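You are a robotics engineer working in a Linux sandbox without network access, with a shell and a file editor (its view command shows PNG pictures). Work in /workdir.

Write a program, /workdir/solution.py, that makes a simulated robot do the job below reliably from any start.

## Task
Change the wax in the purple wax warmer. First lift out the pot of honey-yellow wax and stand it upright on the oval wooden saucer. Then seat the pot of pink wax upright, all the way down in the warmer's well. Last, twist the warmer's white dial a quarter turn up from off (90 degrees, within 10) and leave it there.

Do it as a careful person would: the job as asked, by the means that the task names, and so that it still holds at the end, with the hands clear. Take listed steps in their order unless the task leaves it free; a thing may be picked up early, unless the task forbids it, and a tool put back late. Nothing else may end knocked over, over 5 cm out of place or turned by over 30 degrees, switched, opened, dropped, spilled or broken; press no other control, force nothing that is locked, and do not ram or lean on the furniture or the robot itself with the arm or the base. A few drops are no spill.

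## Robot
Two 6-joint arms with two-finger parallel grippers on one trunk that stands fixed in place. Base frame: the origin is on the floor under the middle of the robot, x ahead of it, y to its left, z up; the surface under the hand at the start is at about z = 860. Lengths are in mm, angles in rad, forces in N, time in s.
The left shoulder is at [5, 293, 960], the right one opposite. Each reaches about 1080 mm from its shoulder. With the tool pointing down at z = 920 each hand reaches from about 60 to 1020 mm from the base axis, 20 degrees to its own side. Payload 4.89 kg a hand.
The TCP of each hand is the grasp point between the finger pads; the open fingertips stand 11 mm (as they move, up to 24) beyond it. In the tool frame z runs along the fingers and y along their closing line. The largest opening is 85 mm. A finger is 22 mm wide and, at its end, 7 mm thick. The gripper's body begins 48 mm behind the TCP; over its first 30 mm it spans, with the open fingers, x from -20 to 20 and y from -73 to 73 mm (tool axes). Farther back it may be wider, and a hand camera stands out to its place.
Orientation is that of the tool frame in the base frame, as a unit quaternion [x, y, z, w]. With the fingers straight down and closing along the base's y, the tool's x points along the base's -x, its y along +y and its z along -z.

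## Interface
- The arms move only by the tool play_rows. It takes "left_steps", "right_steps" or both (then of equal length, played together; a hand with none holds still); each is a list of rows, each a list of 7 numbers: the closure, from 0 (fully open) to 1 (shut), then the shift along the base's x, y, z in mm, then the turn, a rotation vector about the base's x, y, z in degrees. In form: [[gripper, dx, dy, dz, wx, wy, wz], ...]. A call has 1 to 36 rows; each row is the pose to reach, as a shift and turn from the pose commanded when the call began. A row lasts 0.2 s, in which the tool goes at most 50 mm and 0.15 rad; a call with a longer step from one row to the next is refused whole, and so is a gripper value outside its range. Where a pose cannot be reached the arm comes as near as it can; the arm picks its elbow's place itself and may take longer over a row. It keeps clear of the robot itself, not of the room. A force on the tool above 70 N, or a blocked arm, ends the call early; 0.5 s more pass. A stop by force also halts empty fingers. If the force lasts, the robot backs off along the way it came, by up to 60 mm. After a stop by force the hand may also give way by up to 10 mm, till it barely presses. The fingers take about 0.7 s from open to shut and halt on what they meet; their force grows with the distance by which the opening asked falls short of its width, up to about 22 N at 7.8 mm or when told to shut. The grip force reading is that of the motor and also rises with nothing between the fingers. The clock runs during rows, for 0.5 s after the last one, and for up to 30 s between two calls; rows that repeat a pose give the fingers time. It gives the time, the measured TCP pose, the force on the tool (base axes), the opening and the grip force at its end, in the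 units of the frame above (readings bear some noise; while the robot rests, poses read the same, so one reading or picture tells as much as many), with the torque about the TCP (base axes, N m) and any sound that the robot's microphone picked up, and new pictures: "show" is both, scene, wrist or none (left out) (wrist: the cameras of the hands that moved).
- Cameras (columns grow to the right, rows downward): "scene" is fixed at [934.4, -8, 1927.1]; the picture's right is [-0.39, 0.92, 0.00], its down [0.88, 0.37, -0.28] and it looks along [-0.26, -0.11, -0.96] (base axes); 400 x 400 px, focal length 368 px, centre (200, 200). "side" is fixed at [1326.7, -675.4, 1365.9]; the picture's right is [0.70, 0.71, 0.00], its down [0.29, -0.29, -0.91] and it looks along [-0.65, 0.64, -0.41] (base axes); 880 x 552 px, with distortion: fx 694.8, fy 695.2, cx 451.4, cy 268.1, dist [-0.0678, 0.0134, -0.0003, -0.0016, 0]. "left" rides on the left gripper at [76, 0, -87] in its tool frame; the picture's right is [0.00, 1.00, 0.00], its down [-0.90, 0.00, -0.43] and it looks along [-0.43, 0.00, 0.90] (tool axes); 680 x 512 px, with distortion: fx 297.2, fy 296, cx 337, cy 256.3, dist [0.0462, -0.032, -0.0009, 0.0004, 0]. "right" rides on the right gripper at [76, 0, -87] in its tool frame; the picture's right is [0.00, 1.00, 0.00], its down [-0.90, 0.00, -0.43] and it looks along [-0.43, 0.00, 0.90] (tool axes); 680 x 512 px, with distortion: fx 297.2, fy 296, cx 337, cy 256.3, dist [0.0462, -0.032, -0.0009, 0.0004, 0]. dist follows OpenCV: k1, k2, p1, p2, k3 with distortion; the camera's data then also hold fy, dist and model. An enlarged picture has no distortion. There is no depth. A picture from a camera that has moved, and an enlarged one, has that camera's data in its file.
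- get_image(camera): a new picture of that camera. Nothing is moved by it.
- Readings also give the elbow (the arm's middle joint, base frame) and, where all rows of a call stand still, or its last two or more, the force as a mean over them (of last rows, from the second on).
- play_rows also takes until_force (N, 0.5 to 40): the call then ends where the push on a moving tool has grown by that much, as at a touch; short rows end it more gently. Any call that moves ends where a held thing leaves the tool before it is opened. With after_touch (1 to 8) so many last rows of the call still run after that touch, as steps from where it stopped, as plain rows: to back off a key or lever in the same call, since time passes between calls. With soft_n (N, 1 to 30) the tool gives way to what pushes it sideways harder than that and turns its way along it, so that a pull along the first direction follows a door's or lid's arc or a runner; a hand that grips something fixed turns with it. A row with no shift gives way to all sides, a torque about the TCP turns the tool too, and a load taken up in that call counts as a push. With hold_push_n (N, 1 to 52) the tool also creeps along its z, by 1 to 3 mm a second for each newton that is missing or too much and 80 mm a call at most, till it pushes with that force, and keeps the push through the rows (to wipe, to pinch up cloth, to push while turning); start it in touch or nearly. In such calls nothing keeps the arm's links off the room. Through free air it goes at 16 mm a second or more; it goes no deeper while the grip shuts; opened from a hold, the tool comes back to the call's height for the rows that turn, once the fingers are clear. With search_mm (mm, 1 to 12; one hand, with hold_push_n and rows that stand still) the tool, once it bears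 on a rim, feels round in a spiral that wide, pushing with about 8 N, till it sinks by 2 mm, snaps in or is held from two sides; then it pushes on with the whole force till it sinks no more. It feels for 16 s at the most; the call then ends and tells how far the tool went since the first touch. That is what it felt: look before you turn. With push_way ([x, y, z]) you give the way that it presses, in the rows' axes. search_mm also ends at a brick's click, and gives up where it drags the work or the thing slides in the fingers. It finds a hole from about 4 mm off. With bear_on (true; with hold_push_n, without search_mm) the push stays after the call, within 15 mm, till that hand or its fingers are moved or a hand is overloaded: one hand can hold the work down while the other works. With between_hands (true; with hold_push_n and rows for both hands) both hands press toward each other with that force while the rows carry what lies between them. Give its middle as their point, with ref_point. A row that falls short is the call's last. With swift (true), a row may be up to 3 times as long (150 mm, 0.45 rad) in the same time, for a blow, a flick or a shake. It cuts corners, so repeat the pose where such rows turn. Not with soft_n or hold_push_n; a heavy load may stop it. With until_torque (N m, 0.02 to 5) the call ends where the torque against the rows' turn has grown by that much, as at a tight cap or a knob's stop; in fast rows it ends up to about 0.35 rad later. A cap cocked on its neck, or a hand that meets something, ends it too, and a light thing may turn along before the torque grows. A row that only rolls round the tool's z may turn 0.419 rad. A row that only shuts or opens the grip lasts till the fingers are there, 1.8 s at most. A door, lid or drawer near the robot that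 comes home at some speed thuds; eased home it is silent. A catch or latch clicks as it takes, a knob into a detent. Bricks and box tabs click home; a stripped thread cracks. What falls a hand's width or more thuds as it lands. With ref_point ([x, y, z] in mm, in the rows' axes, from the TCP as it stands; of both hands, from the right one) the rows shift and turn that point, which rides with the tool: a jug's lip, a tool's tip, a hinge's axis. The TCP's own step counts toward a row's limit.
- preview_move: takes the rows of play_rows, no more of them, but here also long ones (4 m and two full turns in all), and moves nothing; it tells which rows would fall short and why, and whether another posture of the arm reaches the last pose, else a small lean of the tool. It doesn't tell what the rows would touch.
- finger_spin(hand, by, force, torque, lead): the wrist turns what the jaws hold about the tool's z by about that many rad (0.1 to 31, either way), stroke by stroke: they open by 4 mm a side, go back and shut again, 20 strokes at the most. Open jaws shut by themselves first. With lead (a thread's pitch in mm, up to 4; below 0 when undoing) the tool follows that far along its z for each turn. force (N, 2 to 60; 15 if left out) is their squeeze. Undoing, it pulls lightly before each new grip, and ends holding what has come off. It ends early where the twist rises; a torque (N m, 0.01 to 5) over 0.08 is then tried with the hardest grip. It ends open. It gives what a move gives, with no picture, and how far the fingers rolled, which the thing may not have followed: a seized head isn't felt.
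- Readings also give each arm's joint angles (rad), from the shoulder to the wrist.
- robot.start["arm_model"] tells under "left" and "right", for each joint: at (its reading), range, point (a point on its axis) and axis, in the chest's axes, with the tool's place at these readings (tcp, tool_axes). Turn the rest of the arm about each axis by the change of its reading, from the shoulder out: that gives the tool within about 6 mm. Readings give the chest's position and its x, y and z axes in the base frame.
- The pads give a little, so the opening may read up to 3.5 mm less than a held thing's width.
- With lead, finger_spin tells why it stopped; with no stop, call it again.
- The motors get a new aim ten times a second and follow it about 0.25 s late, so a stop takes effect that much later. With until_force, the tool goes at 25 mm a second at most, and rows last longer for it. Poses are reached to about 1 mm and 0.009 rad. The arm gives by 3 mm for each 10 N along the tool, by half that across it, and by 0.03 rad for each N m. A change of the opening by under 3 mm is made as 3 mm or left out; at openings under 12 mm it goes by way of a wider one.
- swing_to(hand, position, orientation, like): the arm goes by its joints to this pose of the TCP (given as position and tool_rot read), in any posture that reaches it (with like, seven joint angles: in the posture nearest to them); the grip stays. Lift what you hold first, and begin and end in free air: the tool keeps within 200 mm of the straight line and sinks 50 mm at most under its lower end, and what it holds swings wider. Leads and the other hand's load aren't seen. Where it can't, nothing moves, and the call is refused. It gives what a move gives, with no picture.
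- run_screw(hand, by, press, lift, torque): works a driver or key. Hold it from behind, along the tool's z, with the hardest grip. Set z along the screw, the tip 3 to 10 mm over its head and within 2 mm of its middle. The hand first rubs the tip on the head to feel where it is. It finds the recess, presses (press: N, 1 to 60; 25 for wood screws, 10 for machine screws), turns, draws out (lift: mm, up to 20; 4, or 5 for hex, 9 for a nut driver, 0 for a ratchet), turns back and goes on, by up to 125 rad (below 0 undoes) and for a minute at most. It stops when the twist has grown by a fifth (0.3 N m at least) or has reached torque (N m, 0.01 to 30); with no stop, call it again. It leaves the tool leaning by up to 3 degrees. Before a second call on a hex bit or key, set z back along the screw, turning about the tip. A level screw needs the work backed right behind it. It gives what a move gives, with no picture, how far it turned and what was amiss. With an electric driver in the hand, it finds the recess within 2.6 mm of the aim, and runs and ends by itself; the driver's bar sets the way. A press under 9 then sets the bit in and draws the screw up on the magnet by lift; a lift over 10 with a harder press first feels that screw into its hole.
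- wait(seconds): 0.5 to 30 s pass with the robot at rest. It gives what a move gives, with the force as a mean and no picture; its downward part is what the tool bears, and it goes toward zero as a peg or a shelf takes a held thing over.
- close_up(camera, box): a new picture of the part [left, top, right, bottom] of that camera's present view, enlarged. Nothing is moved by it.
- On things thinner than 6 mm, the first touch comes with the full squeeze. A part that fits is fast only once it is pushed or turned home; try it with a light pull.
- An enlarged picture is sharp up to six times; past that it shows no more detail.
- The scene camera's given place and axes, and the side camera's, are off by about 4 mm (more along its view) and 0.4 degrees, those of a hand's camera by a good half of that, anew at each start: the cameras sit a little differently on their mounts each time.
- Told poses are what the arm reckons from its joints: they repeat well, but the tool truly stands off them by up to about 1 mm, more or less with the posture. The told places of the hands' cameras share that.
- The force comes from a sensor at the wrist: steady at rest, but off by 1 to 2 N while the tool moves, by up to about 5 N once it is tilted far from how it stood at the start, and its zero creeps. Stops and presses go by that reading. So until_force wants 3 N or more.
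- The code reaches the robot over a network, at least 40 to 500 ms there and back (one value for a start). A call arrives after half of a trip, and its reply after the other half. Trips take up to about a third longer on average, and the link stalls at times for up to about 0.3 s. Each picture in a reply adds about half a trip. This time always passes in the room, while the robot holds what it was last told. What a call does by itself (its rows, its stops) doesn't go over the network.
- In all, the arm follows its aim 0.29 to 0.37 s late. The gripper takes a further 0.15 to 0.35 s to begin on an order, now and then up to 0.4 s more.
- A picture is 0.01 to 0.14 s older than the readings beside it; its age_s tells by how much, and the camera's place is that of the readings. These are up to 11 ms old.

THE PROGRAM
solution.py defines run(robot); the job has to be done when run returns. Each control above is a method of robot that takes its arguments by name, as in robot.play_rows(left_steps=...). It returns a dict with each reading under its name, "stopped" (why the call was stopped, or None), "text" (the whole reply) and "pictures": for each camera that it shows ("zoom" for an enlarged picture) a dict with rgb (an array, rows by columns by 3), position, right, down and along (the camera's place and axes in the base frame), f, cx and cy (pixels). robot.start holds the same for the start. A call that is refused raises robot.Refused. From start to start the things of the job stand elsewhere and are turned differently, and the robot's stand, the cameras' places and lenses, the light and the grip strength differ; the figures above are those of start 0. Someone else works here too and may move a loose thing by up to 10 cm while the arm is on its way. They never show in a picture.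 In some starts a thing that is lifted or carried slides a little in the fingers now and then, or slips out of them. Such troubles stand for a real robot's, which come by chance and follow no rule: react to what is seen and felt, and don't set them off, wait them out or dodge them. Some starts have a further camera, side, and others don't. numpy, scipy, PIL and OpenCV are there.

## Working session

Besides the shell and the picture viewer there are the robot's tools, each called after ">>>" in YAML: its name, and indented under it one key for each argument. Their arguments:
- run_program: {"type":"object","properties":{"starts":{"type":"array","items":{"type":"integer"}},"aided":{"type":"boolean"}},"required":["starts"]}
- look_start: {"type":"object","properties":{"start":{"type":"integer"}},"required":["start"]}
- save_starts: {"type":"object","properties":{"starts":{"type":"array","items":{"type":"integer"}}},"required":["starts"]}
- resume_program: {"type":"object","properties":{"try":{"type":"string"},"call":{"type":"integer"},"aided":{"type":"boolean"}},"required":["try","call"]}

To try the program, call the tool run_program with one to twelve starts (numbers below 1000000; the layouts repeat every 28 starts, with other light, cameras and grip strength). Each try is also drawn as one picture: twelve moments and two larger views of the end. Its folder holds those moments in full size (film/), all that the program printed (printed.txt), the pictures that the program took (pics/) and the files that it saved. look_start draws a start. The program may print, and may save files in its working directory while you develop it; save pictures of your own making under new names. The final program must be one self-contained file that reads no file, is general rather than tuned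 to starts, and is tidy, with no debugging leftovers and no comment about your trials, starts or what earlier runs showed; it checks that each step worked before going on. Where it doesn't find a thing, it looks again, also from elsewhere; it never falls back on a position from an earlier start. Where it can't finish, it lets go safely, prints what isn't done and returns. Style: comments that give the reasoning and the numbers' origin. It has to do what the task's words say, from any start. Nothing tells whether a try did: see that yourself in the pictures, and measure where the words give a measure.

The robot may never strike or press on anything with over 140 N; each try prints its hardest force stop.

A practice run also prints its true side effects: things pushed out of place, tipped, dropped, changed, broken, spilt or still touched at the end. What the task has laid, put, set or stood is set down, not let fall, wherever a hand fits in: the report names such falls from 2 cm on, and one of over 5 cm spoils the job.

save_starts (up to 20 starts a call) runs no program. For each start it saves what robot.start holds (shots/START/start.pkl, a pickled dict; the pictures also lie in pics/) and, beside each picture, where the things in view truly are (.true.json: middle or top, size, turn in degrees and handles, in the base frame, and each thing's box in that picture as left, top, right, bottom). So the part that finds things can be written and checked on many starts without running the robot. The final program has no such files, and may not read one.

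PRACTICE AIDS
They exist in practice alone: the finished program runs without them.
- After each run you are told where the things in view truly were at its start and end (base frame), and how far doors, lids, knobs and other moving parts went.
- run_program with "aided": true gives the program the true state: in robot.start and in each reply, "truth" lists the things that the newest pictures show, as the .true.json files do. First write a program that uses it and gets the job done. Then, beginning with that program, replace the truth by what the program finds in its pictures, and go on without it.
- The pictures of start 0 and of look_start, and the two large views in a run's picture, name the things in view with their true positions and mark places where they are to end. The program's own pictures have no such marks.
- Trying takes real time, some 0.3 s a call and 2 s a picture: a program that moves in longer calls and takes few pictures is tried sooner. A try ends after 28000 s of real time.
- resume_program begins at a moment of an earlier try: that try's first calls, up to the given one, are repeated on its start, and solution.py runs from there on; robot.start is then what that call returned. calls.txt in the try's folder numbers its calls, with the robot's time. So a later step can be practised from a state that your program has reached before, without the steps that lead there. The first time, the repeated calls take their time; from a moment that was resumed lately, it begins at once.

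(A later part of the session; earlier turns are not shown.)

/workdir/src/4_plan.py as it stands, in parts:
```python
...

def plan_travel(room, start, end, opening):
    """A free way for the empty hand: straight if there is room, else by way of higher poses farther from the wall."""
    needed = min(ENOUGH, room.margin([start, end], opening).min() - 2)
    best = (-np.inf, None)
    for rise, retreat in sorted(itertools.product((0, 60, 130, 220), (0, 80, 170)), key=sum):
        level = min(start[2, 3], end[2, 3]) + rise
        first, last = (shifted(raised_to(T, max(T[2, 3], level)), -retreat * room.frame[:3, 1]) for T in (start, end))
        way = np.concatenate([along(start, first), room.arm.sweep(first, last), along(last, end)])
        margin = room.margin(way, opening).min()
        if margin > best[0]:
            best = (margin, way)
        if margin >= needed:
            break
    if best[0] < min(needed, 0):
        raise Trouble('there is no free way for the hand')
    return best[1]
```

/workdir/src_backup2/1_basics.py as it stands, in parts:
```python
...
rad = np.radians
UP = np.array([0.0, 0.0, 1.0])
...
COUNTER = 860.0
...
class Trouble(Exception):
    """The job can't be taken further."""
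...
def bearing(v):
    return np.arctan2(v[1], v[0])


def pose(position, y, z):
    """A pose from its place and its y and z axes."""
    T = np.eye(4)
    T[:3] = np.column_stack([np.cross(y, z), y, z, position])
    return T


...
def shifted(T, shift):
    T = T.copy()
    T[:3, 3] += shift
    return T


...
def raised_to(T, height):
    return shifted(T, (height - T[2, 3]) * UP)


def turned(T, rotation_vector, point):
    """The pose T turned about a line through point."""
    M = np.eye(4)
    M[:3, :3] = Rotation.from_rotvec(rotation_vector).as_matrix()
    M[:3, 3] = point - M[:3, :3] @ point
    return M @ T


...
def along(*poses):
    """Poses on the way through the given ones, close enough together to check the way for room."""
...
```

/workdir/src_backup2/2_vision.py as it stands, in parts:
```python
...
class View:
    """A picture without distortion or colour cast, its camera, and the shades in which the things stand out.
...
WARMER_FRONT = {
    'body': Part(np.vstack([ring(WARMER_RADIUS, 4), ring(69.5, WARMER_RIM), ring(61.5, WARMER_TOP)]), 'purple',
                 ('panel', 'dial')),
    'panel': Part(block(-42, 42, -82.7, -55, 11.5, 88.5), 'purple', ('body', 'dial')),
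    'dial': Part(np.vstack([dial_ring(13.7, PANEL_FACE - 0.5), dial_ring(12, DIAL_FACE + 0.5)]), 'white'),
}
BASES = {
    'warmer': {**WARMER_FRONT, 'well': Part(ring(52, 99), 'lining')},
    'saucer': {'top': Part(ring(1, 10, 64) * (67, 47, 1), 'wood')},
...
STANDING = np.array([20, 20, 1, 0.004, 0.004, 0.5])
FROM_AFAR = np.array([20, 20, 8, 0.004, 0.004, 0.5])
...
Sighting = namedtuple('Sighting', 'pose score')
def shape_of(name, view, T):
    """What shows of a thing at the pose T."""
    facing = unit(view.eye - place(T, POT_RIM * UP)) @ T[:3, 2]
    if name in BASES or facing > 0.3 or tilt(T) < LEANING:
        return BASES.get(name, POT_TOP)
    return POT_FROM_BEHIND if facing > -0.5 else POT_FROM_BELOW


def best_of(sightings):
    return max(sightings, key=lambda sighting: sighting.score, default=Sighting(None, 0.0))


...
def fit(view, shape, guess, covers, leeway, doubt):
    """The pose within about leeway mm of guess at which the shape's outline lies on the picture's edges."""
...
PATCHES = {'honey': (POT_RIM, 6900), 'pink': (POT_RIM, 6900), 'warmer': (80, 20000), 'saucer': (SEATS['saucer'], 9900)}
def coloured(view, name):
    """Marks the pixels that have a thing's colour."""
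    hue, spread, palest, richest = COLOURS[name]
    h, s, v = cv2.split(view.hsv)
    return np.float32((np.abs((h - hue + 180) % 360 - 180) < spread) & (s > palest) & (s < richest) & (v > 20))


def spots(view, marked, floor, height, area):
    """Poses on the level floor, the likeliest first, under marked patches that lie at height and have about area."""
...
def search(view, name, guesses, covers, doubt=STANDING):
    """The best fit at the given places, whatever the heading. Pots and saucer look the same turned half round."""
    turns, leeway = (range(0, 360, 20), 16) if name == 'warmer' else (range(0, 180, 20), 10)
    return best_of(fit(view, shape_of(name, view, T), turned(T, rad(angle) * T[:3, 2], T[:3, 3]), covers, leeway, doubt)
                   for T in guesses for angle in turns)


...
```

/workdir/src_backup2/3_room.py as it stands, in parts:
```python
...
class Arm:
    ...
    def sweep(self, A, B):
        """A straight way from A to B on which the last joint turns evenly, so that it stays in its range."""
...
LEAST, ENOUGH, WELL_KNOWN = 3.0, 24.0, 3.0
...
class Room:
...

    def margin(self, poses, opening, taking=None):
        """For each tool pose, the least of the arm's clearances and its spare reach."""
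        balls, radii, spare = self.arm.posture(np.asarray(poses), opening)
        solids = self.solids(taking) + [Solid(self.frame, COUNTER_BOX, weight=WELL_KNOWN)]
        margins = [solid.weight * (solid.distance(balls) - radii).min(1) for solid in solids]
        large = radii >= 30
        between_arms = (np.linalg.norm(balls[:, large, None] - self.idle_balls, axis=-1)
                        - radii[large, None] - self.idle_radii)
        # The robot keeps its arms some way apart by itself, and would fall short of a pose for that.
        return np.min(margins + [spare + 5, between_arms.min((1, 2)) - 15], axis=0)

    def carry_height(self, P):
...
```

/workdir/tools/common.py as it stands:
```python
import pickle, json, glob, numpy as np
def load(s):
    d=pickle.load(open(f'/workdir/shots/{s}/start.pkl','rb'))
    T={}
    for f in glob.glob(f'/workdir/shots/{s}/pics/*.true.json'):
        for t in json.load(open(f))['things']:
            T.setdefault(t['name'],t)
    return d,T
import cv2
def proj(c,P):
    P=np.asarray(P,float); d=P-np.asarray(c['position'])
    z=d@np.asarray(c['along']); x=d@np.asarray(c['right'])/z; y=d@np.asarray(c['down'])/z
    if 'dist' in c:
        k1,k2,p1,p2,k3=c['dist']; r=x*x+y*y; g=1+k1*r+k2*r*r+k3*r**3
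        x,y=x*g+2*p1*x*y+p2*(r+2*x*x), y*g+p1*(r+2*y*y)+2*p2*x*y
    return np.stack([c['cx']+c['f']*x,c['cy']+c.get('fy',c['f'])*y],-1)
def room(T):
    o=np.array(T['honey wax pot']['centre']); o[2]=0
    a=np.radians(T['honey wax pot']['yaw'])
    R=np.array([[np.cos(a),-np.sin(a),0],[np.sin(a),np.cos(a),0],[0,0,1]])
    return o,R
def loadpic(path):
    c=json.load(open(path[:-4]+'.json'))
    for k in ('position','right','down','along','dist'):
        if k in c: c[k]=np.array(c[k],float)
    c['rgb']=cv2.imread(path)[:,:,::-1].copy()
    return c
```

View /tmp/a.png

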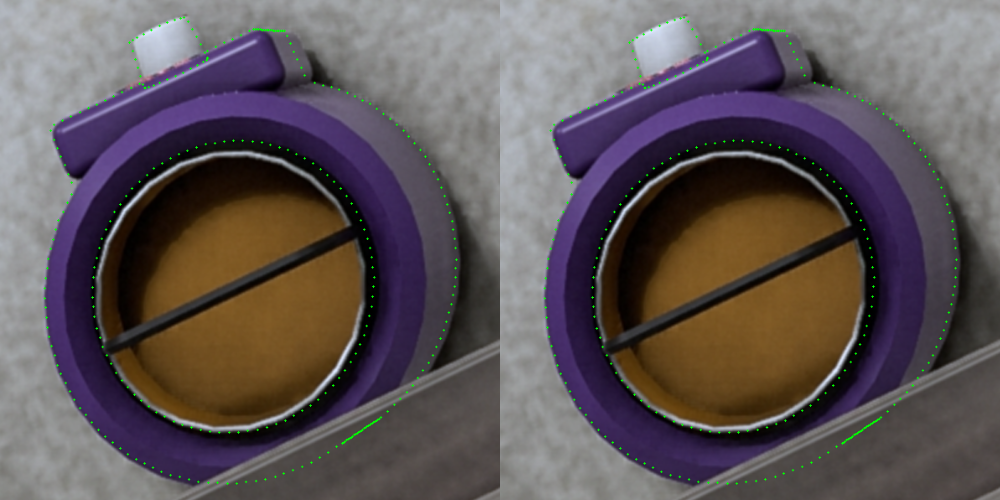

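```bash
cd /workdir; python - <<'E'
def sub(p,a,b):
    s=open(p).read(); assert s.count(a)==1,(p,a,s.count(a)); open(p,'w').write(s.replace(a,b))
B,V,R,W,J,P,H='src/1_basics.py','src/2_vision.py','src/3_room.py','src/6_watch.py','src/7_job.py','src/4_plan.py','src/5_hand.py'
sub(V,'''BASES = {
''','''CONTROLS = {**WARMER_FRONT, 'body': WARMER_FRONT['body']._replace(shade=None)}
BASES = {
''')
sub(V,'''    return best_of(fit(view, shape_of(name, view, T), turned(T, rad(angle) * T[:3, 2], T[:3, 3]), covers, leeway, doubt)
                   for T in guesses for angle in turns)
''','''    fits = [fit(view, shape_of(name, view, T), turned(T, rad(angle) * T[:3, 2], T[:3, 3]), covers, leeway, doubt)
            for T in guesses for angle in turns]
    if name == 'warmer':    # its round body fits at any heading, so panel and dial count for half
        fits = [Sighting(T, (score + fit(view, CONTROLS, T, covers, 2, doubt).score) / 2) for T, score in fits]
    return best_of(fits)
''')
sub(R,'''    def margin(self, poses, opening, taking=None):
        """For each tool pose, the least of the arm's clearances and its spare reach."""
''','''    def margins(self, poses, opening, taking=None):
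        """The arm's clearance from each solid and from the other arm, and its spare reach: a column for each pose."""
''')
sub(R,'''        return np.min(margins + [spare + 5, between_arms.min((1, 2)) - 15], axis=0)
''','''        return np.array(margins + [between_arms.min((1, 2)) - 15, spare + 5])

    def margin(self, poses, opening, taking=None):
        return self.margins(poses, opening, taking).min(0)
''')
s=open(P).read(); i=s.index('def plan_travel')
s=s[:i]+'''def plan_travel(room, start, end, opening):
    """A free way for the empty hand: straight if there is room, else by way of higher poses farther from the wall."""
    # A brisk hand cuts corners, so it wants 40 mm. Less will do only from what is nearer than that at one of the
    # ends, and that excuses no other near miss.
    wanted = np.minimum(40, room.margins([start, end], opening).min(1) - 2)
    best = (-np.inf, None)
    for rise, retreat in sorted(itertools.product((0, 60, 130, 220, 320), (0, 80, 170)), key=sum):
        level = min(start[2, 3], end[2, 3]) + rise
        first, last = (shifted(raised_to(T, max(T[2, 3], level)), -retreat * room.frame[:3, 1]) for T in (start, end))
        way = np.concatenate([along(start, first), room.arm.sweep(first, last), along(last, end)])
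        margins = room.margins(way, opening).min(1)
        if np.all(margins >= wanted):
            return way
        if margins[margins < wanted].min() > best[0]:
            best = (margins[margins < wanted].min(), way)
    if best[0] < LEAST:
        raise Trouble('there is no free way for the hand')
    return best[1]
'''
open(P,'w').write(s)
E
cat > /tmp/t15.py <<'E'
os_=__import__('os'); os_.environ['PARTS']='1_basics 2_vision 3_room 4_plan 6_watch'
exec(open('/workdir/tools/sv.py').read())
seen=set()
def both(v,guesses,true,doubt):
    fs=[fit(v,BASES['warmer'],turned(T,rad(a)*UP,T[:3,3]),[],16,doubt) for T in guesses for a in range(0,360,20)]
    fs=[Sighting(T,(s+fit(v,CONTROLS,T,[],2,doubt).score)/2) for T,s in fs]
    e=lambda f:abs((np.degrees(bearing(f.pose[:3,0]))-true+180)%360-180)
    good=best_of(f for f in fs if e(f)<8); bad=best_of(f for f in fs if e(f)>=8); far=best_of(f for f in fs if e(f)>=25)
    return good,'%.2f e%.1f bad %.2f e%.0f far %.2f'%(good.score,e(good) if good.score else -1,bad.score,e(bad) if bad.score else -1,far.score)
for d in sorted(glob.glob('/workdir/runs/0*_start*')):
    s=int(d.split('start')[1])
    if s in seen or not os.path.exists(d+'/pics/002_zoom.png') or not os.path.exists(d+'/pics/001_scene.png'): continue
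    seen.add(s); true=0 if s%28==10 else -45
    v=View(loadpic(d+'/pics/001_scene.png')); z=View(loadpic(d+'/pics/002_zoom.png'))
    g,a=both(v,spots(v,coloured(v,'warmer'),COUNTER,*PATCHES['warmer']),true,STANDING); _,b=both(z,[g.pose],true,FROM_AFAR)
    c=''
    if os.path.exists(d+'/pics/000_side.png'):
        v=View(loadpic(d+'/pics/000_side.png')); c=both(v,spots(v,coloured(v,'warmer'),COUNTER,*PATCHES['warmer']),true,STANDING)[1]
    print(s,'wide',a,'| zoom',b,'| side',c,flush=True)
E
python /tmp/t15.py
```

```text
40 wide 0.93 e0.5 bad 0.64 e54 far 0.64 | zoom 0.83 e0.0 bad 0.61 e54 far 0.61 | side 0.15 e4.2 bad 0.39 e154 far 0.39
41 wide 0.96 e0.1 bad 0.61 e116 far 0.61 | zoom 0.93 e0.0 bad 0.57 e167 far 0.57 | side 0.00 e-1.0 bad 0.38 e174 far 0.38
42 wide 0.87 e0.5 bad 0.61 e60 far 0.61 | zoom 0.95 e0.4 bad 0.60 e10 far 0.53 | side 0.77 e0.3 bad 0.45 e50 far 0.45
43 wide 0.74 e1.9 bad 0.56 e57 far 0.56 | zoom 0.82 e0.2 bad 0.53 e55 far 0.53 | side 0.15 e5.7 bad 0.29 e157 far 0.29
44 wide 0.88 e0.0 bad 0.65 e52 far 0.65 | zoom 0.90 e0.4 bad 0.57 e10 far 0.52 | side 0.68 e0.7 bad 0.47 e53 far 0.47
45 wide 0.77 e1.0 bad 0.67 e17 far 0.55 | zoom 0.77 e0.1 bad 0.49 e50 far 0.49 | side 0.14 e7.0 bad 0.32 e170 far 0.32
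46 wide 0.91 e0.2 bad 0.81 e15 far 0.61 | zoom 0.78 e0.1 bad 0.53 e17 far 0.53 | side 0.00 e-1.0 bad 0.46 e165 far 0.46
47 wide 0.94 e0.1 bad 0.65 e55 far 0.65 | zoom 0.83 e0.7 bad 0.55 e53 far 0.55 | side 0.31 e5.2 bad 0.32 e151 far 0.32
48 wide 0.95 e0.4 bad 0.56 e166 far 0.56 | zoom 0.76 e0.9 bad 0.55 e9 far 0.52 | side 0.81 e0.1 bad 0.43 e135 far 0.43
49 wide 0.90 e0.2 bad 0.70 e49 far 0.70 | zoom 0.87 e0.4 bad 0.53 e55 far 0.53 | side 0.00 e-1.0 bad 0.38 e112 far 0.38
50 wide 0.86 e0.5 bad 0.74 e41 far 0.74 | zoom 0.93 e0.2 bad 0.58 e10 far 0.55 | side 0.11 e2.1 bad 0.39 e180 far 0.39
51 wide 0.76 e1.8 bad 0.57 e9 far 0.51 | zoom 0.79 e0.0 bad 0.52 e53 far 0.52 | side 0.00 e-1.0 bad 0.00 e-1 far 0.00
52 wide 0.80 e0.0 bad 0.61 e54 far 0.61 | zoom 0.85 e0.3 bad 0.58 e54 far 0.58 | side 0.00 e-1.0 bad 0.32 e167 far 0.32
66 wide 0.93 e0.4 bad 0.66 e56 far 0.66 | zoom 0.85 e0.5 bad 0.72 e11 far 0.56 | side 0.71 e0.1 bad 0.49 e116 far 0.49
71 wide 0.85 e0.6 bad 0.75 e16 far 0.60 | zoom 0.93 e0.9 bad 0.52 e52 far 0.52 | side 0.15 e5.3 bad 0.37 e178 far 0.37
72 wide 0.96 e0.2 bad 0.71 e52 far 0.71 | zoom 0.91 e0.1 bad 0.54 e54 far 0.54 | side 0.78 e0.4 bad 0.44 e133 far 0.44
73 wide 0.88 e0.6 bad 0.66 e50 far 0.66 | zoom 0.90 e0.0 bad 0.54 e53 far 0.54 | side 0.20 e4.6 bad 0.41 e150 far 0.41
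74 wide 0.85 e0.2 bad 0.61 e14 far 0.59 | zoom 0.93 e0.2 bad 0.55 e13 far 0.54 | side 0.63 e0.6 bad 0.54 e53 far 0.54
75 wide 0.87 e0.8 bad 0.66 e46 far 0.66 | zoom 0.89 e0.0 bad 0.49 e13 far 0.49 | side 0.00 e-1.0 bad 0.36 e173 far 0.36
76 wide 0.86 e1.0 bad 0.72 e12 far 0.62 | zoom 0.87 e0.1 bad 0.65 e54 far 0.65 | side 0.80 e0.5 bad 0.43 e130 far 0.43
77 wide 0.91 e0.1 bad 0.54 e42 far 0.54 | zoom 0.95 e0.4 bad 0.52 e11 far 0.48 | side 0.13 e2.8 bad 0.33 e159 far 0.33
78 wide 0.88 e0.1 bad 0.70 e46 far 0.70 | zoom 0.90 e0.0 bad 0.56 e12 far 0.51 | side 0.14 e4.5 bad 0.35 e140 far 0.35
81 wide 0.81 e2.1 bad 0.74 e10 far 0.70 | zoom 0.93 e0.3 bad 0.59 e48 far 0.59 | side 0.18 e0.5 bad 0.33 e163 far 0.33
82 wide 0.85 e0.2 bad 0.67 e47 far 0.67 | zoom 0.88 e0.3 bad 0.51 e50 far 0.51 | side 0.00 e-1.0 bad 0.29 e172 far 0.29
83 wide 0.87 e0.3 bad 0.76 e16 far 0.73 | zoom 0.92 e0.1 bad 0.56 e52 far 0.56 | side 0.13 e1.2 bad 0.40 e49 far 0.40
84 wide 0.91 e0.0 bad 0.80 e14 far 0.72 | zoom 0.93 e0.2 bad 0.60 e50 far 0.60 | side 0.56 e1.2 bad 0.44 e167 far 0.44
85 wide 0.84 e0.9 bad 0.69 e51 far 0.69 | zoom 0.90 e0.7 bad 0.55 e55 far 0.55 | side 0.00 e-1.0 bad 0.42 e67 far 0.42
86 wide 0.92 e0.8 bad 0.66 e64 far 0.66 | zoom 0.97 e0.2 bad 0.55 e52 far 0.55 | side 0.12 e8.0 bad 0.49 e47 far 0.49
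87 wide 0.69 e5.7 bad 0.60 e16 far 0.50 | zoom 0.63 e3.0 bad 0.41 e47 far 0.41 | side 0.73 e0.5 bad 0.44 e103 far 0.44
88 wide 0.86 e0.1 bad 0.66 e54 far 0.66 | zoom 0.92 e0.4 bad 0.65 e53 far 0.65 | side 0.71 e0.6 bad 0.35 e85 far 0.35
89 wide 0.87 e0.4 bad 0.82 e13 far 0.68 | zoom 0.94 e0.4 bad 0.49 e16 far 0.48 | side 0.00 e-1.0 bad 0.31 e174 far 0.31
90 wide 0.83 e0.3 bad 0.74 e12 far 0.70 | zoom 0.87 e0.3 bad 0.52 e45 far 0.52 | side 0.79 e0.2 bad 0.43 e16 far 0.38
91 wide 0.90 e0.5 bad 0.77 e9 far 0.65 | zoom 0.91 e0.4 bad 0.61 e48 far 0.61 | side 0.84 e0.2 bad 0.45 e49 far 0.45
92 wide 0.88 e0.7 bad 0.68 e51 far 0.68 | zoom 0.95 e0.1 bad 0.60 e8 far 0.56 | side 0.70 e0.2 bad 0.40 e13 far 0.40
93 wide 0.85 e0.8 bad 0.61 e51 far 0.61 | zoom 0.75 e1.4 bad 0.55 e19 far 0.53 | side 0.28 e5.9 bad 0.42 e154 far 0.42
94 wide 0.95 e0.1 bad 0.70 e46 far 0.70 | zoom 0.95 e0.1 bad 0.53 e9 far 0.49 | side 0.24 e0.3 bad 0.25 e173 far 0.25
95 wide 0.88 e0.3 bad 0.60 e53 far 0.60 | zoom 0.87 e0.3 bad 0.57 e46 far 0.57 | side 0.17 e7.7 bad 0.33 e157 far 0.33
```

>>> save_starts:
  starts: [1018,1046,1074,1102,1130,1158,1186,1214,1242,1270,1298,1326,1011,1039,1067,1023,1025,1031,1051,1059]

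```text
shots/1018: start.pkl, pics/000_scene.true.json, pics/000_right.true.json, pics/000_left.true.json, pics/000_side.true.json
shots/1046: start.pkl, pics/000_scene.true.json, pics/000_right.true.json, pics/000_left.true.json, pics/000_side.true.json
shots/1074: start.pkl, pics/000_scene.true.json, pics/000_right.true.json, pics/000_left.true.json, pics/000_side.true.json
shots/1102: start.pkl, pics/000_scene.true.json, pics/000_right.true.json, pics/000_left.true.json, pics/000_side.true.json
shots/1130: start.pkl, pics/000_scene.true.json, pics/000_right.true.json, pics/000_left.true.json, pics/000_side.true.json
shots/1158: start.pkl, pics/000_scene.true.json, pics/000_right.true.json, pics/000_left.true.json, pics/000_side.true.json
shots/1186: start.pkl, pics/000_scene.true.json, pics/000_right.true.json, pics/000_left.true.json, pics/000_side.true.json
shots/1214: start.pkl, pics/000_scene.true.json, pics/000_right.true.json, pics/000_left.true.json, pics/000_side.true.json
shots/1242: start.pkl, pics/000_scene.true.json, pics/000_right.true.json, pics/000_left.true.json, pics/000_side.true.json
shots/1270: start.pkl, pics/000_scene.true.json, pics/000_right.true.json, pics/000_left.true.json, pics/000_side.true.json
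shots/1298: start.pkl, pics/000_scene.true.json, pics/000_right.true.json, pics/000_left.true.json, pics/000_side.true.json
shots/1326: start.pkl, pics/000_scene.true.json, pics/000_right.true.json, pics/000_left.true.json, pics/000_side.true.json
shots/1011: start.pkl, pics/000_scene.true.json, pics/000_right.true.json, pics/000_left.true.json, pics/000_side.true.json
shots/1039: start.pkl, pics/000_scene.true.json, pics/000_right.true.json, pics/000_left.true.json, pics/000_side.true.json
shots/1067: start.pkl, pics/000_scene.true.json, pics/000_right.true.json, pics/000_left.true.json, pics/000_side.true.json
shots/1023: start.pkl, pics/000_scene.true.json, pics/000_right.true.json, pics/000_left.true.json, pics/000_side.true.json
shots/1025: start.pkl, pics/000_scene.true.json, pics/000_right.true.json, pics/000_left.true.json, pics/000_side.true.json
shots/1031: start.pkl, pics/000_scene.true.json, pics/000_right.true.json, pics/000_left.true.json, pics/000_side.true.json
shots/1051: start.pkl, pics/000_scene.true.json, pics/000_right.true.json, pics/000_left.true.json, pics/000_side.true.json
shots/1059: start.pkl, pics/000_scene.true.json, pics/000_right.true.json, pics/000_left.true.json, pics/000_side.true.json
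```

```bash
cd /workdir && ls src tools && cat src/3_room.py src/4_plan.py
```

```text
src:
1_basics.py
2_vision.py
3_room.py
4_plan.py
5_hand.py
6_watch.py
7_job.py

tools:
build.sh
common.py
data.py
drop.py
dv.py
log.py
m.py
mkresume.py
mont.py
ov.py
pl.py
plan_many.py
plan_one.py
resume.py
sv.py
tab.py
tp.py
# ------------------------------------------------------------------------------------------------ arm and room

def hand_balls(opening):
    """The gripper as balls (x, y, z, radius) in the tool frame: its body, the camera, and the two fingers."""
    balls = [(0, 0, z, 42) for z in (-222, -190, -160, -130, -100)]
    balls += [(82, 0, -98, 30), (55, 0, -115, 15), (-48, 0, -115, 22)]
    half = opening / 2
    for s, x in itertools.product((-1, 1), (-7, 7)):
        balls += [(x, s * (half + 4), z, 5) for z in (-8, 6, 19)]
        balls += [(x, s * y, z, radius) for y, z, radius in (
            (half + 11, -20, 10), (half + 23, -29, 10), (half / 2 + 42, -48, 10), (58, -70, 12), (25, -60, 20))]
    return np.array(balls, float)


class Arm:
    """Where an arm's links are for a tool pose, with elbow and wrist folded the way they are at the start."""

    WRIST_LINK, TOOL_LENGTH = 100.0, 242.0      # between the arm model's last joints, and from there to the TCP

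    def __init__(self, start, side):
        model = start['arm_model'][side]
        point = np.array(model['point']) + start['chest position']
        normal = np.array(model['axis'][1])
        self.shoulder = point[0]
        self.offset = (point[5] - point[0]) @ normal
        self.upper, self.fore = (np.linalg.norm(np.cross(link, normal))
                                 for link in (point[3] - point[1], point[4] - point[3]))
        self.roll_limit = model['range'][6][1]

    def plane(self, T):
        """For tool poses T: the wrist's centre, the normal of the arm's upright plane, and the last joint's angle."""
        centre = T[:, :3, 3] - self.TOOL_LENGTH * T[:, :3, 2]
        flat = centre[:, :2] - self.shoulder[:2]
        pan = bearing(flat.T) - np.arcsin(np.clip(self.offset / np.linalg.norm(flat, axis=1), -1, 1))
        normal = np.column_stack([-np.sin(pan), np.cos(pan), np.zeros(len(T))])
        roll = np.arctan2(np.sum(normal * T[:, :3, 0], 1), np.sum(normal * T[:, :3, 1], 1))
        return centre, normal, roll

    def posture(self, T, opening):
        """For tool poses T: the centres of balls that enclose arm and hand, their radii, and the spare reach."""
        centre, normal, roll = self.plane(T)
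        out, inward, fingers = np.cross(normal, UP), np.sign(self.offset) * normal, T[:, :3, 2]
        link = unit(np.cross(fingers, normal))
        wrist = centre - self.WRIST_LINK * link - self.offset * normal
        ahead, above = np.sum((wrist - self.shoulder) * out, 1), wrist[:, 2] - self.shoulder[2]
        span = np.hypot(ahead, above)
        lean = np.arctan2(ahead, above) - np.arccos(np.clip(
            (self.upper ** 2 + span ** 2 - self.fore ** 2) / (2 * self.upper * span), -1, 1))
        elbow = self.shoulder + self.upper * (np.sin(lean)[:, None] * out + np.cos(lean)[:, None] * UP)
        # Besides the stretched arm, the folded arm, the last joint's stop and the wrist's singular pose set
        # limits; the factors turn each into something like mm.
        spare = np.min([self.upper + self.fore - span, (ahead - 170) / 2,
                        (self.roll_limit - 0.1 - np.abs(roll)) * 100,
                        (0.9 - np.abs(np.sum(fingers * normal, 1))) * 300], axis=0)
        links = [(self.shoulder + 138 * inward, elbow + 138 * inward, 8, 60),     # ends, number of balls, radius
                 (elbow + 138 * inward, elbow + 20 * inward, 3, 60),
                 (elbow + 7 * inward, wrist + 7 * inward, 11, 43),
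                 (wrist - 13 * inward, wrist + 134 * inward, 5, 44),
                 (wrist + 134 * inward - 12 * link, centre + 12 * link, 4, 44),
                 (centre - 15 * fingers, centre, 2, 44)]
        hand = hand_balls(opening)
        balls = [np.linspace(a, b, count, axis=1) for a, b, count, _ in links]
        balls.append(np.einsum('nij,kj->nki', T[:, :3, :3], hand[:, :3]) + T[:, None, :3, 3])
        radii = [np.full(count, float(radius)) for _, _, count, radius in links] + [hand[:, 3]]
        return np.concatenate(balls, axis=1), np.concatenate(radii), spare

    def sweep(self, A, B):
        """A straight way from A to B on which the last joint turns evenly, so that it stays in its range."""
        roll_a, roll_b = self.plane(np.array([A, B]))[2]
        count = int(np.ceil(max(gap(A, B)[0] / 30, gap(A, B)[1] / 0.12, abs(roll_b - roll_a) / 0.12, 1)))
        shares = np.linspace(0, 1, count + 1)
        T = between(A, B, shares)
        T[:, :3, 2] = fingers = unit(A[:3, 2] + np.outer(shares, B[:3, 2] - A[:3, 2]))
        x = unit(np.cross(self.plane(T)[1], fingers))
        roll = (roll_a + shares * (roll_b - roll_a))[:, None]
        T[:, :3, 1] = np.cos(roll) * np.cross(fingers, x) - np.sin(roll) * x
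        T[:, :3, 0] = np.cross(T[:, :3, 1], fingers)
        return T


# The rest of the workplace as boxes (x0, x1, y0, y1, z0, z1) about the warmer, measured in the scene and side
# cameras' pictures. They only tell where the arm must not go; the things of the job are always looked for.
FITTINGS = {
    'fridge': (-575, -365, -165, 115, 0, 275),
    'steamer': (-280, -160, -115, 90, 0, 225),
    'nail lamp': (125, 335, -85, 85, 0, 105),
    'mirror and bottles': (380, 900, -230, 180, 0, 340),
    'shelf': (-590, 140, 20, 180, 380, 640),
    'wall': (-2000, 2000, 130, 900, -860, 2000),
    'cup': (-256, -184, -246, -174, 0, 87),
    'jar': (-410, -350, -260, -200, 0, 50),
    'nail strips': (75, 410, -245, -185, 0, 18),
}
COUNTER_BOX = (-610, 900, -550, 180, -860, 0)

# A plan needs the least margin, and more than enough counts for nothing. The hand has to work close to the counter,
# the warmer and the pot that it takes; those are known to a millimetre or two, so room from them counts threefold.
LEAST, ENOUGH, WELL_KNOWN = 3.0, 24.0, 3.0

# A carried pot's foot stays this far above and beside things: a slide in the fingers can let it down by 15 mm.
CARRY_GAP = 23.0
CARRY_LOW = SEATS['saucer'] + CARRY_GAP


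class Solid(namedtuple('Solid', 'frame box radius bore weight', defaults=(0.0, -np.inf, 1.0))):
    """A box in a frame, widened sideways by radius (which makes a can of a line), with a round hole of radius bore."""

    def distance(self, P):
        Q = (P - self.frame[:3, 3]) @ self.frame[:3, :3]
        outside = np.maximum(np.maximum(self.box[0::2] - Q, Q - self.box[1::2]), 0)
        flat = np.hypot(outside[..., 0], outside[..., 1])
        return np.hypot(np.maximum(np.maximum(flat - self.radius, self.bore - flat), 0), outside[..., 2])


class Room:
    """What stands around the working arm, and how much room a pose of it leaves."""

    def __init__(self, things, arm, idle_arm, idle_pose):
        self.things, self.arm = things, arm
        self.frame = things['warmer']
        balls, radii, _ = idle_arm.posture(idle_pose[None], WIDE_OPEN)
        self.idle_balls, self.idle_radii = balls[0, radii >= 10], radii[radii >= 10]

    def without(self, *names):
        """The room with these pots left out, as is right for one that is in the hand."""
        room = copy.copy(self)
        room.things = {name: T for name, T in self.things.items() if name not in names}
        return room

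    def solids(self, taking=None):
        """Everything that stands on the counter; taking names the pot or dial that the fingers may reach into."""
        warmer = self.things['warmer']
        solids = [Solid(self.frame, box) for box in FITTINGS.values()]
        solids.append(Solid(warmer, (0, 0, 0, 0, 0, WARMER_TOP), WARMER_RADIUS, POT_RADIUS, WELL_KNOWN))
        if taking != 'dial':
            solids.append(Solid(warmer, (-42, 42, PANEL_FACE, -60, 0, 89), weight=WELL_KNOWN))
            solids.append(Solid(warmer, (-14, 14, DIAL_FACE, -60, 0, DIAL_HEIGHT + 14), weight=WELL_KNOWN))
        for name, T in self.things.items():
            if name == taking:
                solids.append(Solid(T, (0, 0, 0, 0, 0, POT_RIM), POT_RADIUS, POT_RADIUS - 2, WELL_KNOWN))
                solids += [Solid(T, (x, x, 0, 0, POT_RIM, BAR[2] - 5), 5, weight=WELL_KNOWN) for x in (-44, 44)]
            elif name in POTS:
                solids.append(Solid(T, (0, 0, 0, 0, 0, POT_HEIGHT), POT_RADIUS + 3))
        return solids

    def margins(self, poses, opening, taking=None):
        """The arm's clearance from each solid and from the other arm, and its spare reach: a column for each pose."""
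        balls, radii, spare = self.arm.posture(np.asarray(poses), opening)
        solids = self.solids(taking) + [Solid(self.frame, COUNTER_BOX, weight=WELL_KNOWN)]
        margins = [solid.weight * (solid.distance(balls) - radii).min(1) for solid in solids]
        large = radii >= 30
        between_arms = (np.linalg.norm(balls[:, large, None] - self.idle_balls, axis=-1)
                        - radii[large, None] - self.idle_radii)
        # The robot keeps its arms some way apart by itself, and would fall short of a pose for that.
        return np.array(margins + [between_arms.min((1, 2)) - 15, spare + 5])

    def margin(self, poses, opening, taking=None):
        return self.margins(poses, opening, taking).min(0)

    def carry_height(self, P):
        """How high above the counter a pot's foot has to be over the points P of the counter."""
        height = np.full(P.shape[:-1], CARRY_LOW)
        for solid in self.solids():
            near = solid.distance(P) < POT_RADIUS + CARRY_GAP
            height[near] = np.maximum(height[near], solid.box[5] + CARRY_GAP)
        return np.where(Solid(self.things['warmer'], (0,) * 6).distance(P) < POT_RADIUS, WARMER_TOP + CARRY_GAP, height)

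    def near_edge(self, P):
        """Whether a pot that fell at the points P could go over the counter's edge."""
        x0, x1, y0, y1 = COUNTER_BOX[:4]
        return Solid(self.frame, (x0, x1, y0 + POT_RADIUS, y1, -1, 1)).distance(P) > 0


# ---------------------------------------------------------------------------------------------------- planning

# The bar is 6 mm thick and the dial 27. The fingers open no wider than the aim needs, because the lower finger
# has only the 30 mm between bar and rim to work in.
BAIL_OPENING, DIAL_OPENING = 17.0, 46.0

# How the bail is taken: the fingers' slope and compass direction, the side of the camera (1 or -1), and how far at
# most the fingertips reach past the bar.
Style = namedtuple('Style', 'pitch azimuth flip bite')


def bail_grasp(pot, style):
    """The tool pose that has the bar as deep between the pads as it goes with the fingertips above the rim."""
    fingers = np.cos(style.pitch) * heading(style.azimuth) - np.sin(style.pitch) * UP
    T = pose(place(pot, BAR), style.flip * unit(np.cross(pot[:3, 0], fingers)), fingers)
    x, y, z = np.abs(pot[:3, 2] @ T[:3, :3])
    headroom = BAR[2] - POT_RIM - 1.5 - x * FINGER_WIDTH / 2 - y * (BAIL_OPENING / 2 + FINGER_THICKNESS)
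    return backed(T, FINGERTIP - min(style.bite, headroom / max(z, 0.01)))


def grip_depth(tool, pot):
    """How far the fingertips reach past the middle of the bar."""
    return FINGERTIP + (tool[:3, 3] - place(pot, BAR)) @ tool[:3, 2]


def viewpoint(grasp):
    """From where the hand's camera sees a whole pot past the fingers."""
    return shifted(backed(grasp, 115), 25 * UP - 25 * grasp[:3, 0])


def approach(grasp):
    """The poses that the open hand passes on its way to a bail and away from it."""
    return [viewpoint(grasp), backed(grasp, 60), backed(grasp, 30), grasp]


class Carry:
    """The way of a pot from where it is to above the point seat, in a room that no longer counts the pot."""

    def __init__(self, room, pot, seat):
        self.room, self.seat = room, seat
        # A pot that leans is lifted until its bar is over its middle, and comes upright about the bar.
        self.path = self.low_path(place(pot, BAR / 2))
        self.lift = self.path[0] + BAR - place(pot, BAR)
        self.upright = righted(shifted(pot, self.lift), BAR)

    def low_path(self, start):
        """Places of the pot's foot, on the curve that best keeps it low and away from the counter's edge."""
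        start, end = (np.array([*point[:2], COUNTER]) for point in (start, self.seat))
        span = np.linalg.norm(end - start)
        bends = (start + end) / 2 + span * np.array(list(itertools.product(*[np.linspace(-1, 1, 17)] * 2, [0])))
        s = np.linspace(0, 1, 3 + int(span / 18))[:, None]
        curves = (1 - s) ** 2 * start + 2 * s * (1 - s) * bends[:, None] + s ** 2 * end
        needed = self.room.carry_height(curves)
        # A stretch over something tall, or along the edge, counts as about seven times as long.
        toll = 1 + (needed - CARRY_LOW) / 15 + 6 * self.room.near_edge(curves)
        lengths = np.linalg.norm(np.diff(curves, axis=1), axis=-1)
        best = np.argmin(np.sum(lengths * (toll[:, 1:] + toll[:, :-1]), axis=1))
        # The pot rises one place ahead of an obstacle and sinks one place after it. At the end it hovers high
        # enough for the camera to see the saucer under it.
        padded = np.pad(needed[best], 1, mode='edge')
        height = np.max([padded[:-2], padded[1:-1], padded[2:]], axis=0)
        height[-1] = max(height[-1], self.seat[2] - COUNTER + 45)
        return curves[best] + np.outer(height, UP)

    def plan(self, load, to_beat=0.0):
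        """The merit and the pot's poses of the best carry for a pot that has the pose load in the tool frame.

        What is free is how far the pot is turned on the way. The merit is the margin, less a little for the turn.
        """
        best, grip = (to_beat, None), np.linalg.inv(load)
        for spin in rad(sorted(range(-135, 136, 15), key=abs)):
            cost = 1.5 * abs(spin)
            if ENOUGH - cost <= best[0]:
                break
            yaws = bearing(self.upright[:3, 0]) + np.linspace(0, spin, len(self.path))
            margin = min(self.room.margin(approach(standing(*self.seat, yaws[-1]) @ grip), BAIL_OPENING).min(), ENOUGH)
            if margin - cost > best[0]:
                way = np.array([standing(*point, yaw) for point, yaw in zip(self.path, yaws)])
                margin = min(margin, self.room.margin(way @ grip, 0).min())
                if margin - cost > best[0]:
                    best = (margin - cost, way)
        return best


def plan_grasp(room, name, seat):
    """The style of grasp that leaves the most room from the pick to the release at seat."""
    pot = room.things[name]
    carry = Carry(room.without(name), pot, seat)
    outward = bearing(pot[:3, 3] - room.arm.shoulder)
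    # A leaning pot calls for a wider choice. Otherwise the fingers slope by about 40 degrees: flatter, the lower
    # finger's linkage meets the near rim; steeper, the rim's height keeps the bar from getting deep between the pads.
    if tilt(pot) > LEANING:
        pitches, swings, bites = range(20, 86, 8), range(-180, 180, 10), (27, 14)
    else:
        pitches, swings, bites = (35, 38, 42, 48, 56), np.arange(-90, 91, 7.5), (27,)
    picks = []
    for pitch, swing, flip, bite in itertools.product(rad(pitches), rad(swings), (1, -1), bites):
        style = Style(pitch, outward + swing, flip, bite)
        grasp = bail_grasp(pot, style)
        across = np.linalg.norm(np.cross(grasp[:3, 2], pot[:3, 0]))
        if across > 0.65 and grasp[:3, 2] @ pot[:3, 2] < 0:
            # Best is a deep grip square to the bar, pointing away from the shoulder.
            picks.append((style, grasp, 10 * across + 0.8 * grip_depth(grasp, pot) - abs(swing)))
    if not picks:
        raise Trouble(f'the bail of the {TITLES[name]} cannot be got at')
    styles, grasps, likings = zip(*picks)
    lifted = np.array([shifted(grasp, carry.lift) for grasp in grasps])
    approaches = room.margin([T for grasp in grasps for T in approach(grasp)], BAIL_OPENING, name)
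    margins = np.minimum(approaches.reshape(len(picks), -1).min(1), np.minimum(carry.room.margin(lifted, 0), ENOUGH))
    order = [k for k in np.argsort(-margins - likings) if margins[k] > LEAST]
    best = (-np.inf, None)
    for k in order:
        if margins[k] + likings[k] > best[0]:
            # The pads let a lifted pot swing nearly upright under its own weight, however it was taken.
            merit, way = carry.plan(np.linalg.inv(lifted[k]) @ carry.upright, max(best[0] - likings[k], LEAST))
            if way is not None:
                best = (min(merit, margins[k]) + likings[k], styles[k])
    if best[1]:
        return best[1]
    if order and tilt(pot) > rad(70):       # a lying pot can at least be stood up, and then be taken anew
        return styles[order[0]]
    raise Trouble(f'there is no room to move the {TITLES[name]}')


def plan_nudge(room, name):
    """Two tool poses between which the shut fingers tip an upturned pot on to its side.

    Its weight is less than 20 degrees from going over the rim. The fingertips meet its side 25 mm under its highest
    point, and push on for 45 mm, rising as that side does when it turns about the rim.
    """
    pot = room.things[name]
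    forward = unit(0.35 * UP - unit(pot[:3, 2] * (1, 1, 0)))
    tip = place(pot, 30 * UP) + POT_RADIUS * unit(UP - pot[2, 2] * pot[:3, 2]) - 25 * forward
    options = []
    for pitch, azimuth, roll in itertools.product(rad([45, 60, 75]), rad(range(0, 360, 15)), rad(range(0, 360, 90))):
        fingers = np.cos(pitch) * heading(azimuth) - np.sin(pitch) * UP
        start = turned(pose(tip - FINGERTIP * fingers, heading(azimuth + np.pi / 2), fingers), roll * fingers, tip)
        end = shifted(start, (25 + 45) * forward)
        margin = min(room.margin([backed(start, 80), start], 0).min(),
                     room.without(name).margin([end, shifted(end, 50 * UP)], 0).min())
        options.append((min(margin, ENOUGH) + 5 * fingers @ forward, margin, start, end))
    _, margin, start, end = max(options, key=lambda option: option[0])
    if margin < LEAST:
        raise Trouble(f'there is no room to tip the {TITLES[name]} over')
    return start, end


def dial_grasp(warmer, lean, roll):
    """The tool pose that holds the dial from the front and above.

    lean is the fingers' angle to the dial's axis and roll the hand's angle about it. The fingertips' near corner
    stays 4 mm off the panel and 5 mm past the axis, so that the pads close on the dial's full width.
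    """
    right, axis = warmer[:3, 0], warmer[:3, 1]
    fingers = np.cos(lean) * axis - np.sin(lean) * UP
    toward_panel = np.cos(lean) * UP + np.sin(lean) * axis
    corner = place(warmer, [0, PANEL_FACE - 4, DIAL_HEIGHT - 5])
    T = pose(corner - (FINGERTIP - 1) * fingers - FINGER_WIDTH / 2 * toward_panel, -right, fingers)
    return turned(T, roll * axis, place(warmer, DIAL_HEIGHT * UP))


def plan_stroke(room, wanted):
    """Lean, first roll and angle of the next of the equal strokes that turn the dial by wanted."""
    warmer, options = room.things['warmer'], []
    fewest = int(np.ceil(abs(wanted) / rad(52)))        # the slanting hand swings too wide in a longer stroke
    for strokes, lean, middle in itertools.product((fewest, fewest + 1), rad(range(40, 66, 5)), rad(range(-40, 41, 5))):
        angle = wanted / strokes
        poses = [dial_grasp(warmer, lean, middle + share * angle) for share in (-0.5, 0, 0.5)]
        margin = room.margin(poses + [backed(T, 60) for T in poses], DIAL_OPENING, 'dial').min()
        merit = min(margin, ENOUGH) - 6 * abs(lean - rad(55)) - 3 * abs(middle) - 6 * strokes
        options.append((merit, margin, lean, middle - angle / 2, angle))
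    _, margin, *stroke = max(options)
    if margin < LEAST:
        raise Trouble('there is no room to turn the dial')
    return stroke


def plan_travel(room, start, end, opening):
    """A free way for the empty hand: straight if there is room, else by way of higher poses farther from the wall."""
    # A brisk hand cuts corners, so it wants 40 mm. Less will do only from what is nearer than that at one of the
    # ends, and that excuses no other near miss.
    wanted = np.minimum(40, room.margins([start, end], opening).min(1) - 2)
    best = (-np.inf, None)
    for rise, retreat in sorted(itertools.product((0, 60, 130, 220, 320), (0, 80, 170)), key=sum):
        level = min(start[2, 3], end[2, 3]) + rise
        first, last = (shifted(raised_to(T, max(T[2, 3], level)), -retreat * room.frame[:3, 1]) for T in (start, end))
        way = np.concatenate([along(start, first), room.arm.sweep(first, last), along(last, end)])
        margins = room.margins(way, opening).min(1)
        if np.all(margins >= wanted):
            return way
        if margins[margins < wanted].min() > best[0]:
            best = (margins[margins < wanted].min(), way)
    if best[0] < LEAST:
        raise Trouble('there is no free way for the hand')
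    return best[1]
```

```bash
cd /workdir && cat tools/pl.py /tmp/t12.py tools/build.sh
```

```text
import sys,time,os; sys.path.insert(0,'/workdir/tools')
from common import load, loadpic
for p in ('1_basics','2_vision','3_room','4_plan'): exec(compile(open(f'/workdir/src/{p}.py').read(),p,'exec'))
def tool_pose(reply, side):
    T = np.eye(4); T[:3, :3] = Rotation.from_quat(reply[side + '_tool_rot']).as_matrix(); T[:3, 3] = reply[side + '_position']; return T
def truth_things(T):
    f=lambda n,z:standing(*T[n]['centre'][:2],z,rad(T[n]['yaw']))
    return dict(warmer=f('honey wax pot',860),honey=f('honey wax pot',894),pink=f('rose wax pot',860),saucer=f('soap saucer',860))
def make_room(s):
    d,T=load(s); th=truth_things(T); side,other=('left','right') if s%28==10 else ('right','left')
    return Room(th,Arm(d,side),Arm(d,other),tool_pose(d,other)),tool_pose(d,side)
def parts(room,poses,opening,taking=None):
    balls,radii,spare=room.arm.posture(np.asarray(poses),opening)
    solids=room.solids(taking)+[Solid(room.frame,COUNTER_BOX,weight=WELL_KNOWN)]
    names=list(FITTINGS)+['s%d'%k for k in range(len(solids)-len(FITTINGS)-1)]+['counter']
    out={n:s.weight*(s.distance(balls)-radii).min(1) for n,s in zip(names,solids)}
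    large=radii>=30
    out['idle']=(np.linalg.norm(balls[:,large,None]-room.idle_balls,axis=-1)-radii[large,None]-room.idle_radii).min((1,2))-15
    out['spare']=spare+5
    return out
def worst(room,poses,opening,taking=None,k=3):
    o=parts(room,poses,opening,taking); return ', '.join('%s %.0f@%d'%(n,v.min(),v.argmin()) for n,v in sorted(o.items(),key=lambda x:x[1].min())[:k])
exec(open('/workdir/tools/pl.py').read())
for s in (10,38,66,94):
    room,home=make_room(s); print(s,'home',home[:3,3],worst(room,[home],46))
    lean,roll,a=plan_stroke(room,rad(22)); G=backed(dial_grasp(room.things['warmer'],lean,roll+a),45)
    w=plan_travel(room,G,home,46); print('   back',len(w),worst(room,w,46,k=4))
for s in range(40):
    room,home=make_room(s); print(s,worst(room,[home],85,k=1),end=' | ')
print()
for s in (3,31,87):
    room,home=make_room(s); seat=room.things['saucer'][:3,3]+9*UP
    try:
        st=plan_grasp(room,'honey',seat); G=bail_grasp(room.things['honey'],st); L=np.linalg.inv(G)@room.things['honey']
        m,way=Carry(room.without('honey'),room.things['honey'],seat).plan(L)
        print(s,np.degrees(st[:2]).round(),st[2:],m,'| pick',worst(room,approach(G),17,'honey'),'| way',worst(room.without('honey'),way@np.linalg.inv(L),0),'| put',worst(room.without('honey'),approach(raised_to(way[-1],869)@np.linalg.inv(L)),17))
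    except Trouble as e: print(s,e)
#!/bin/bash
# build.sh [extra files...]  -> solution.py
cd /workdir
python - "$@" <<'P'
import glob,sys
parts=[open(f).read().strip('\n') for f in sorted(glob.glob('src/*.py'))+sys.argv[1:]]
open('solution.py','w').write('\n\n\n'.join(parts)+'\n')
P
python -m py_compile solution.py && wc -l solution.py
```

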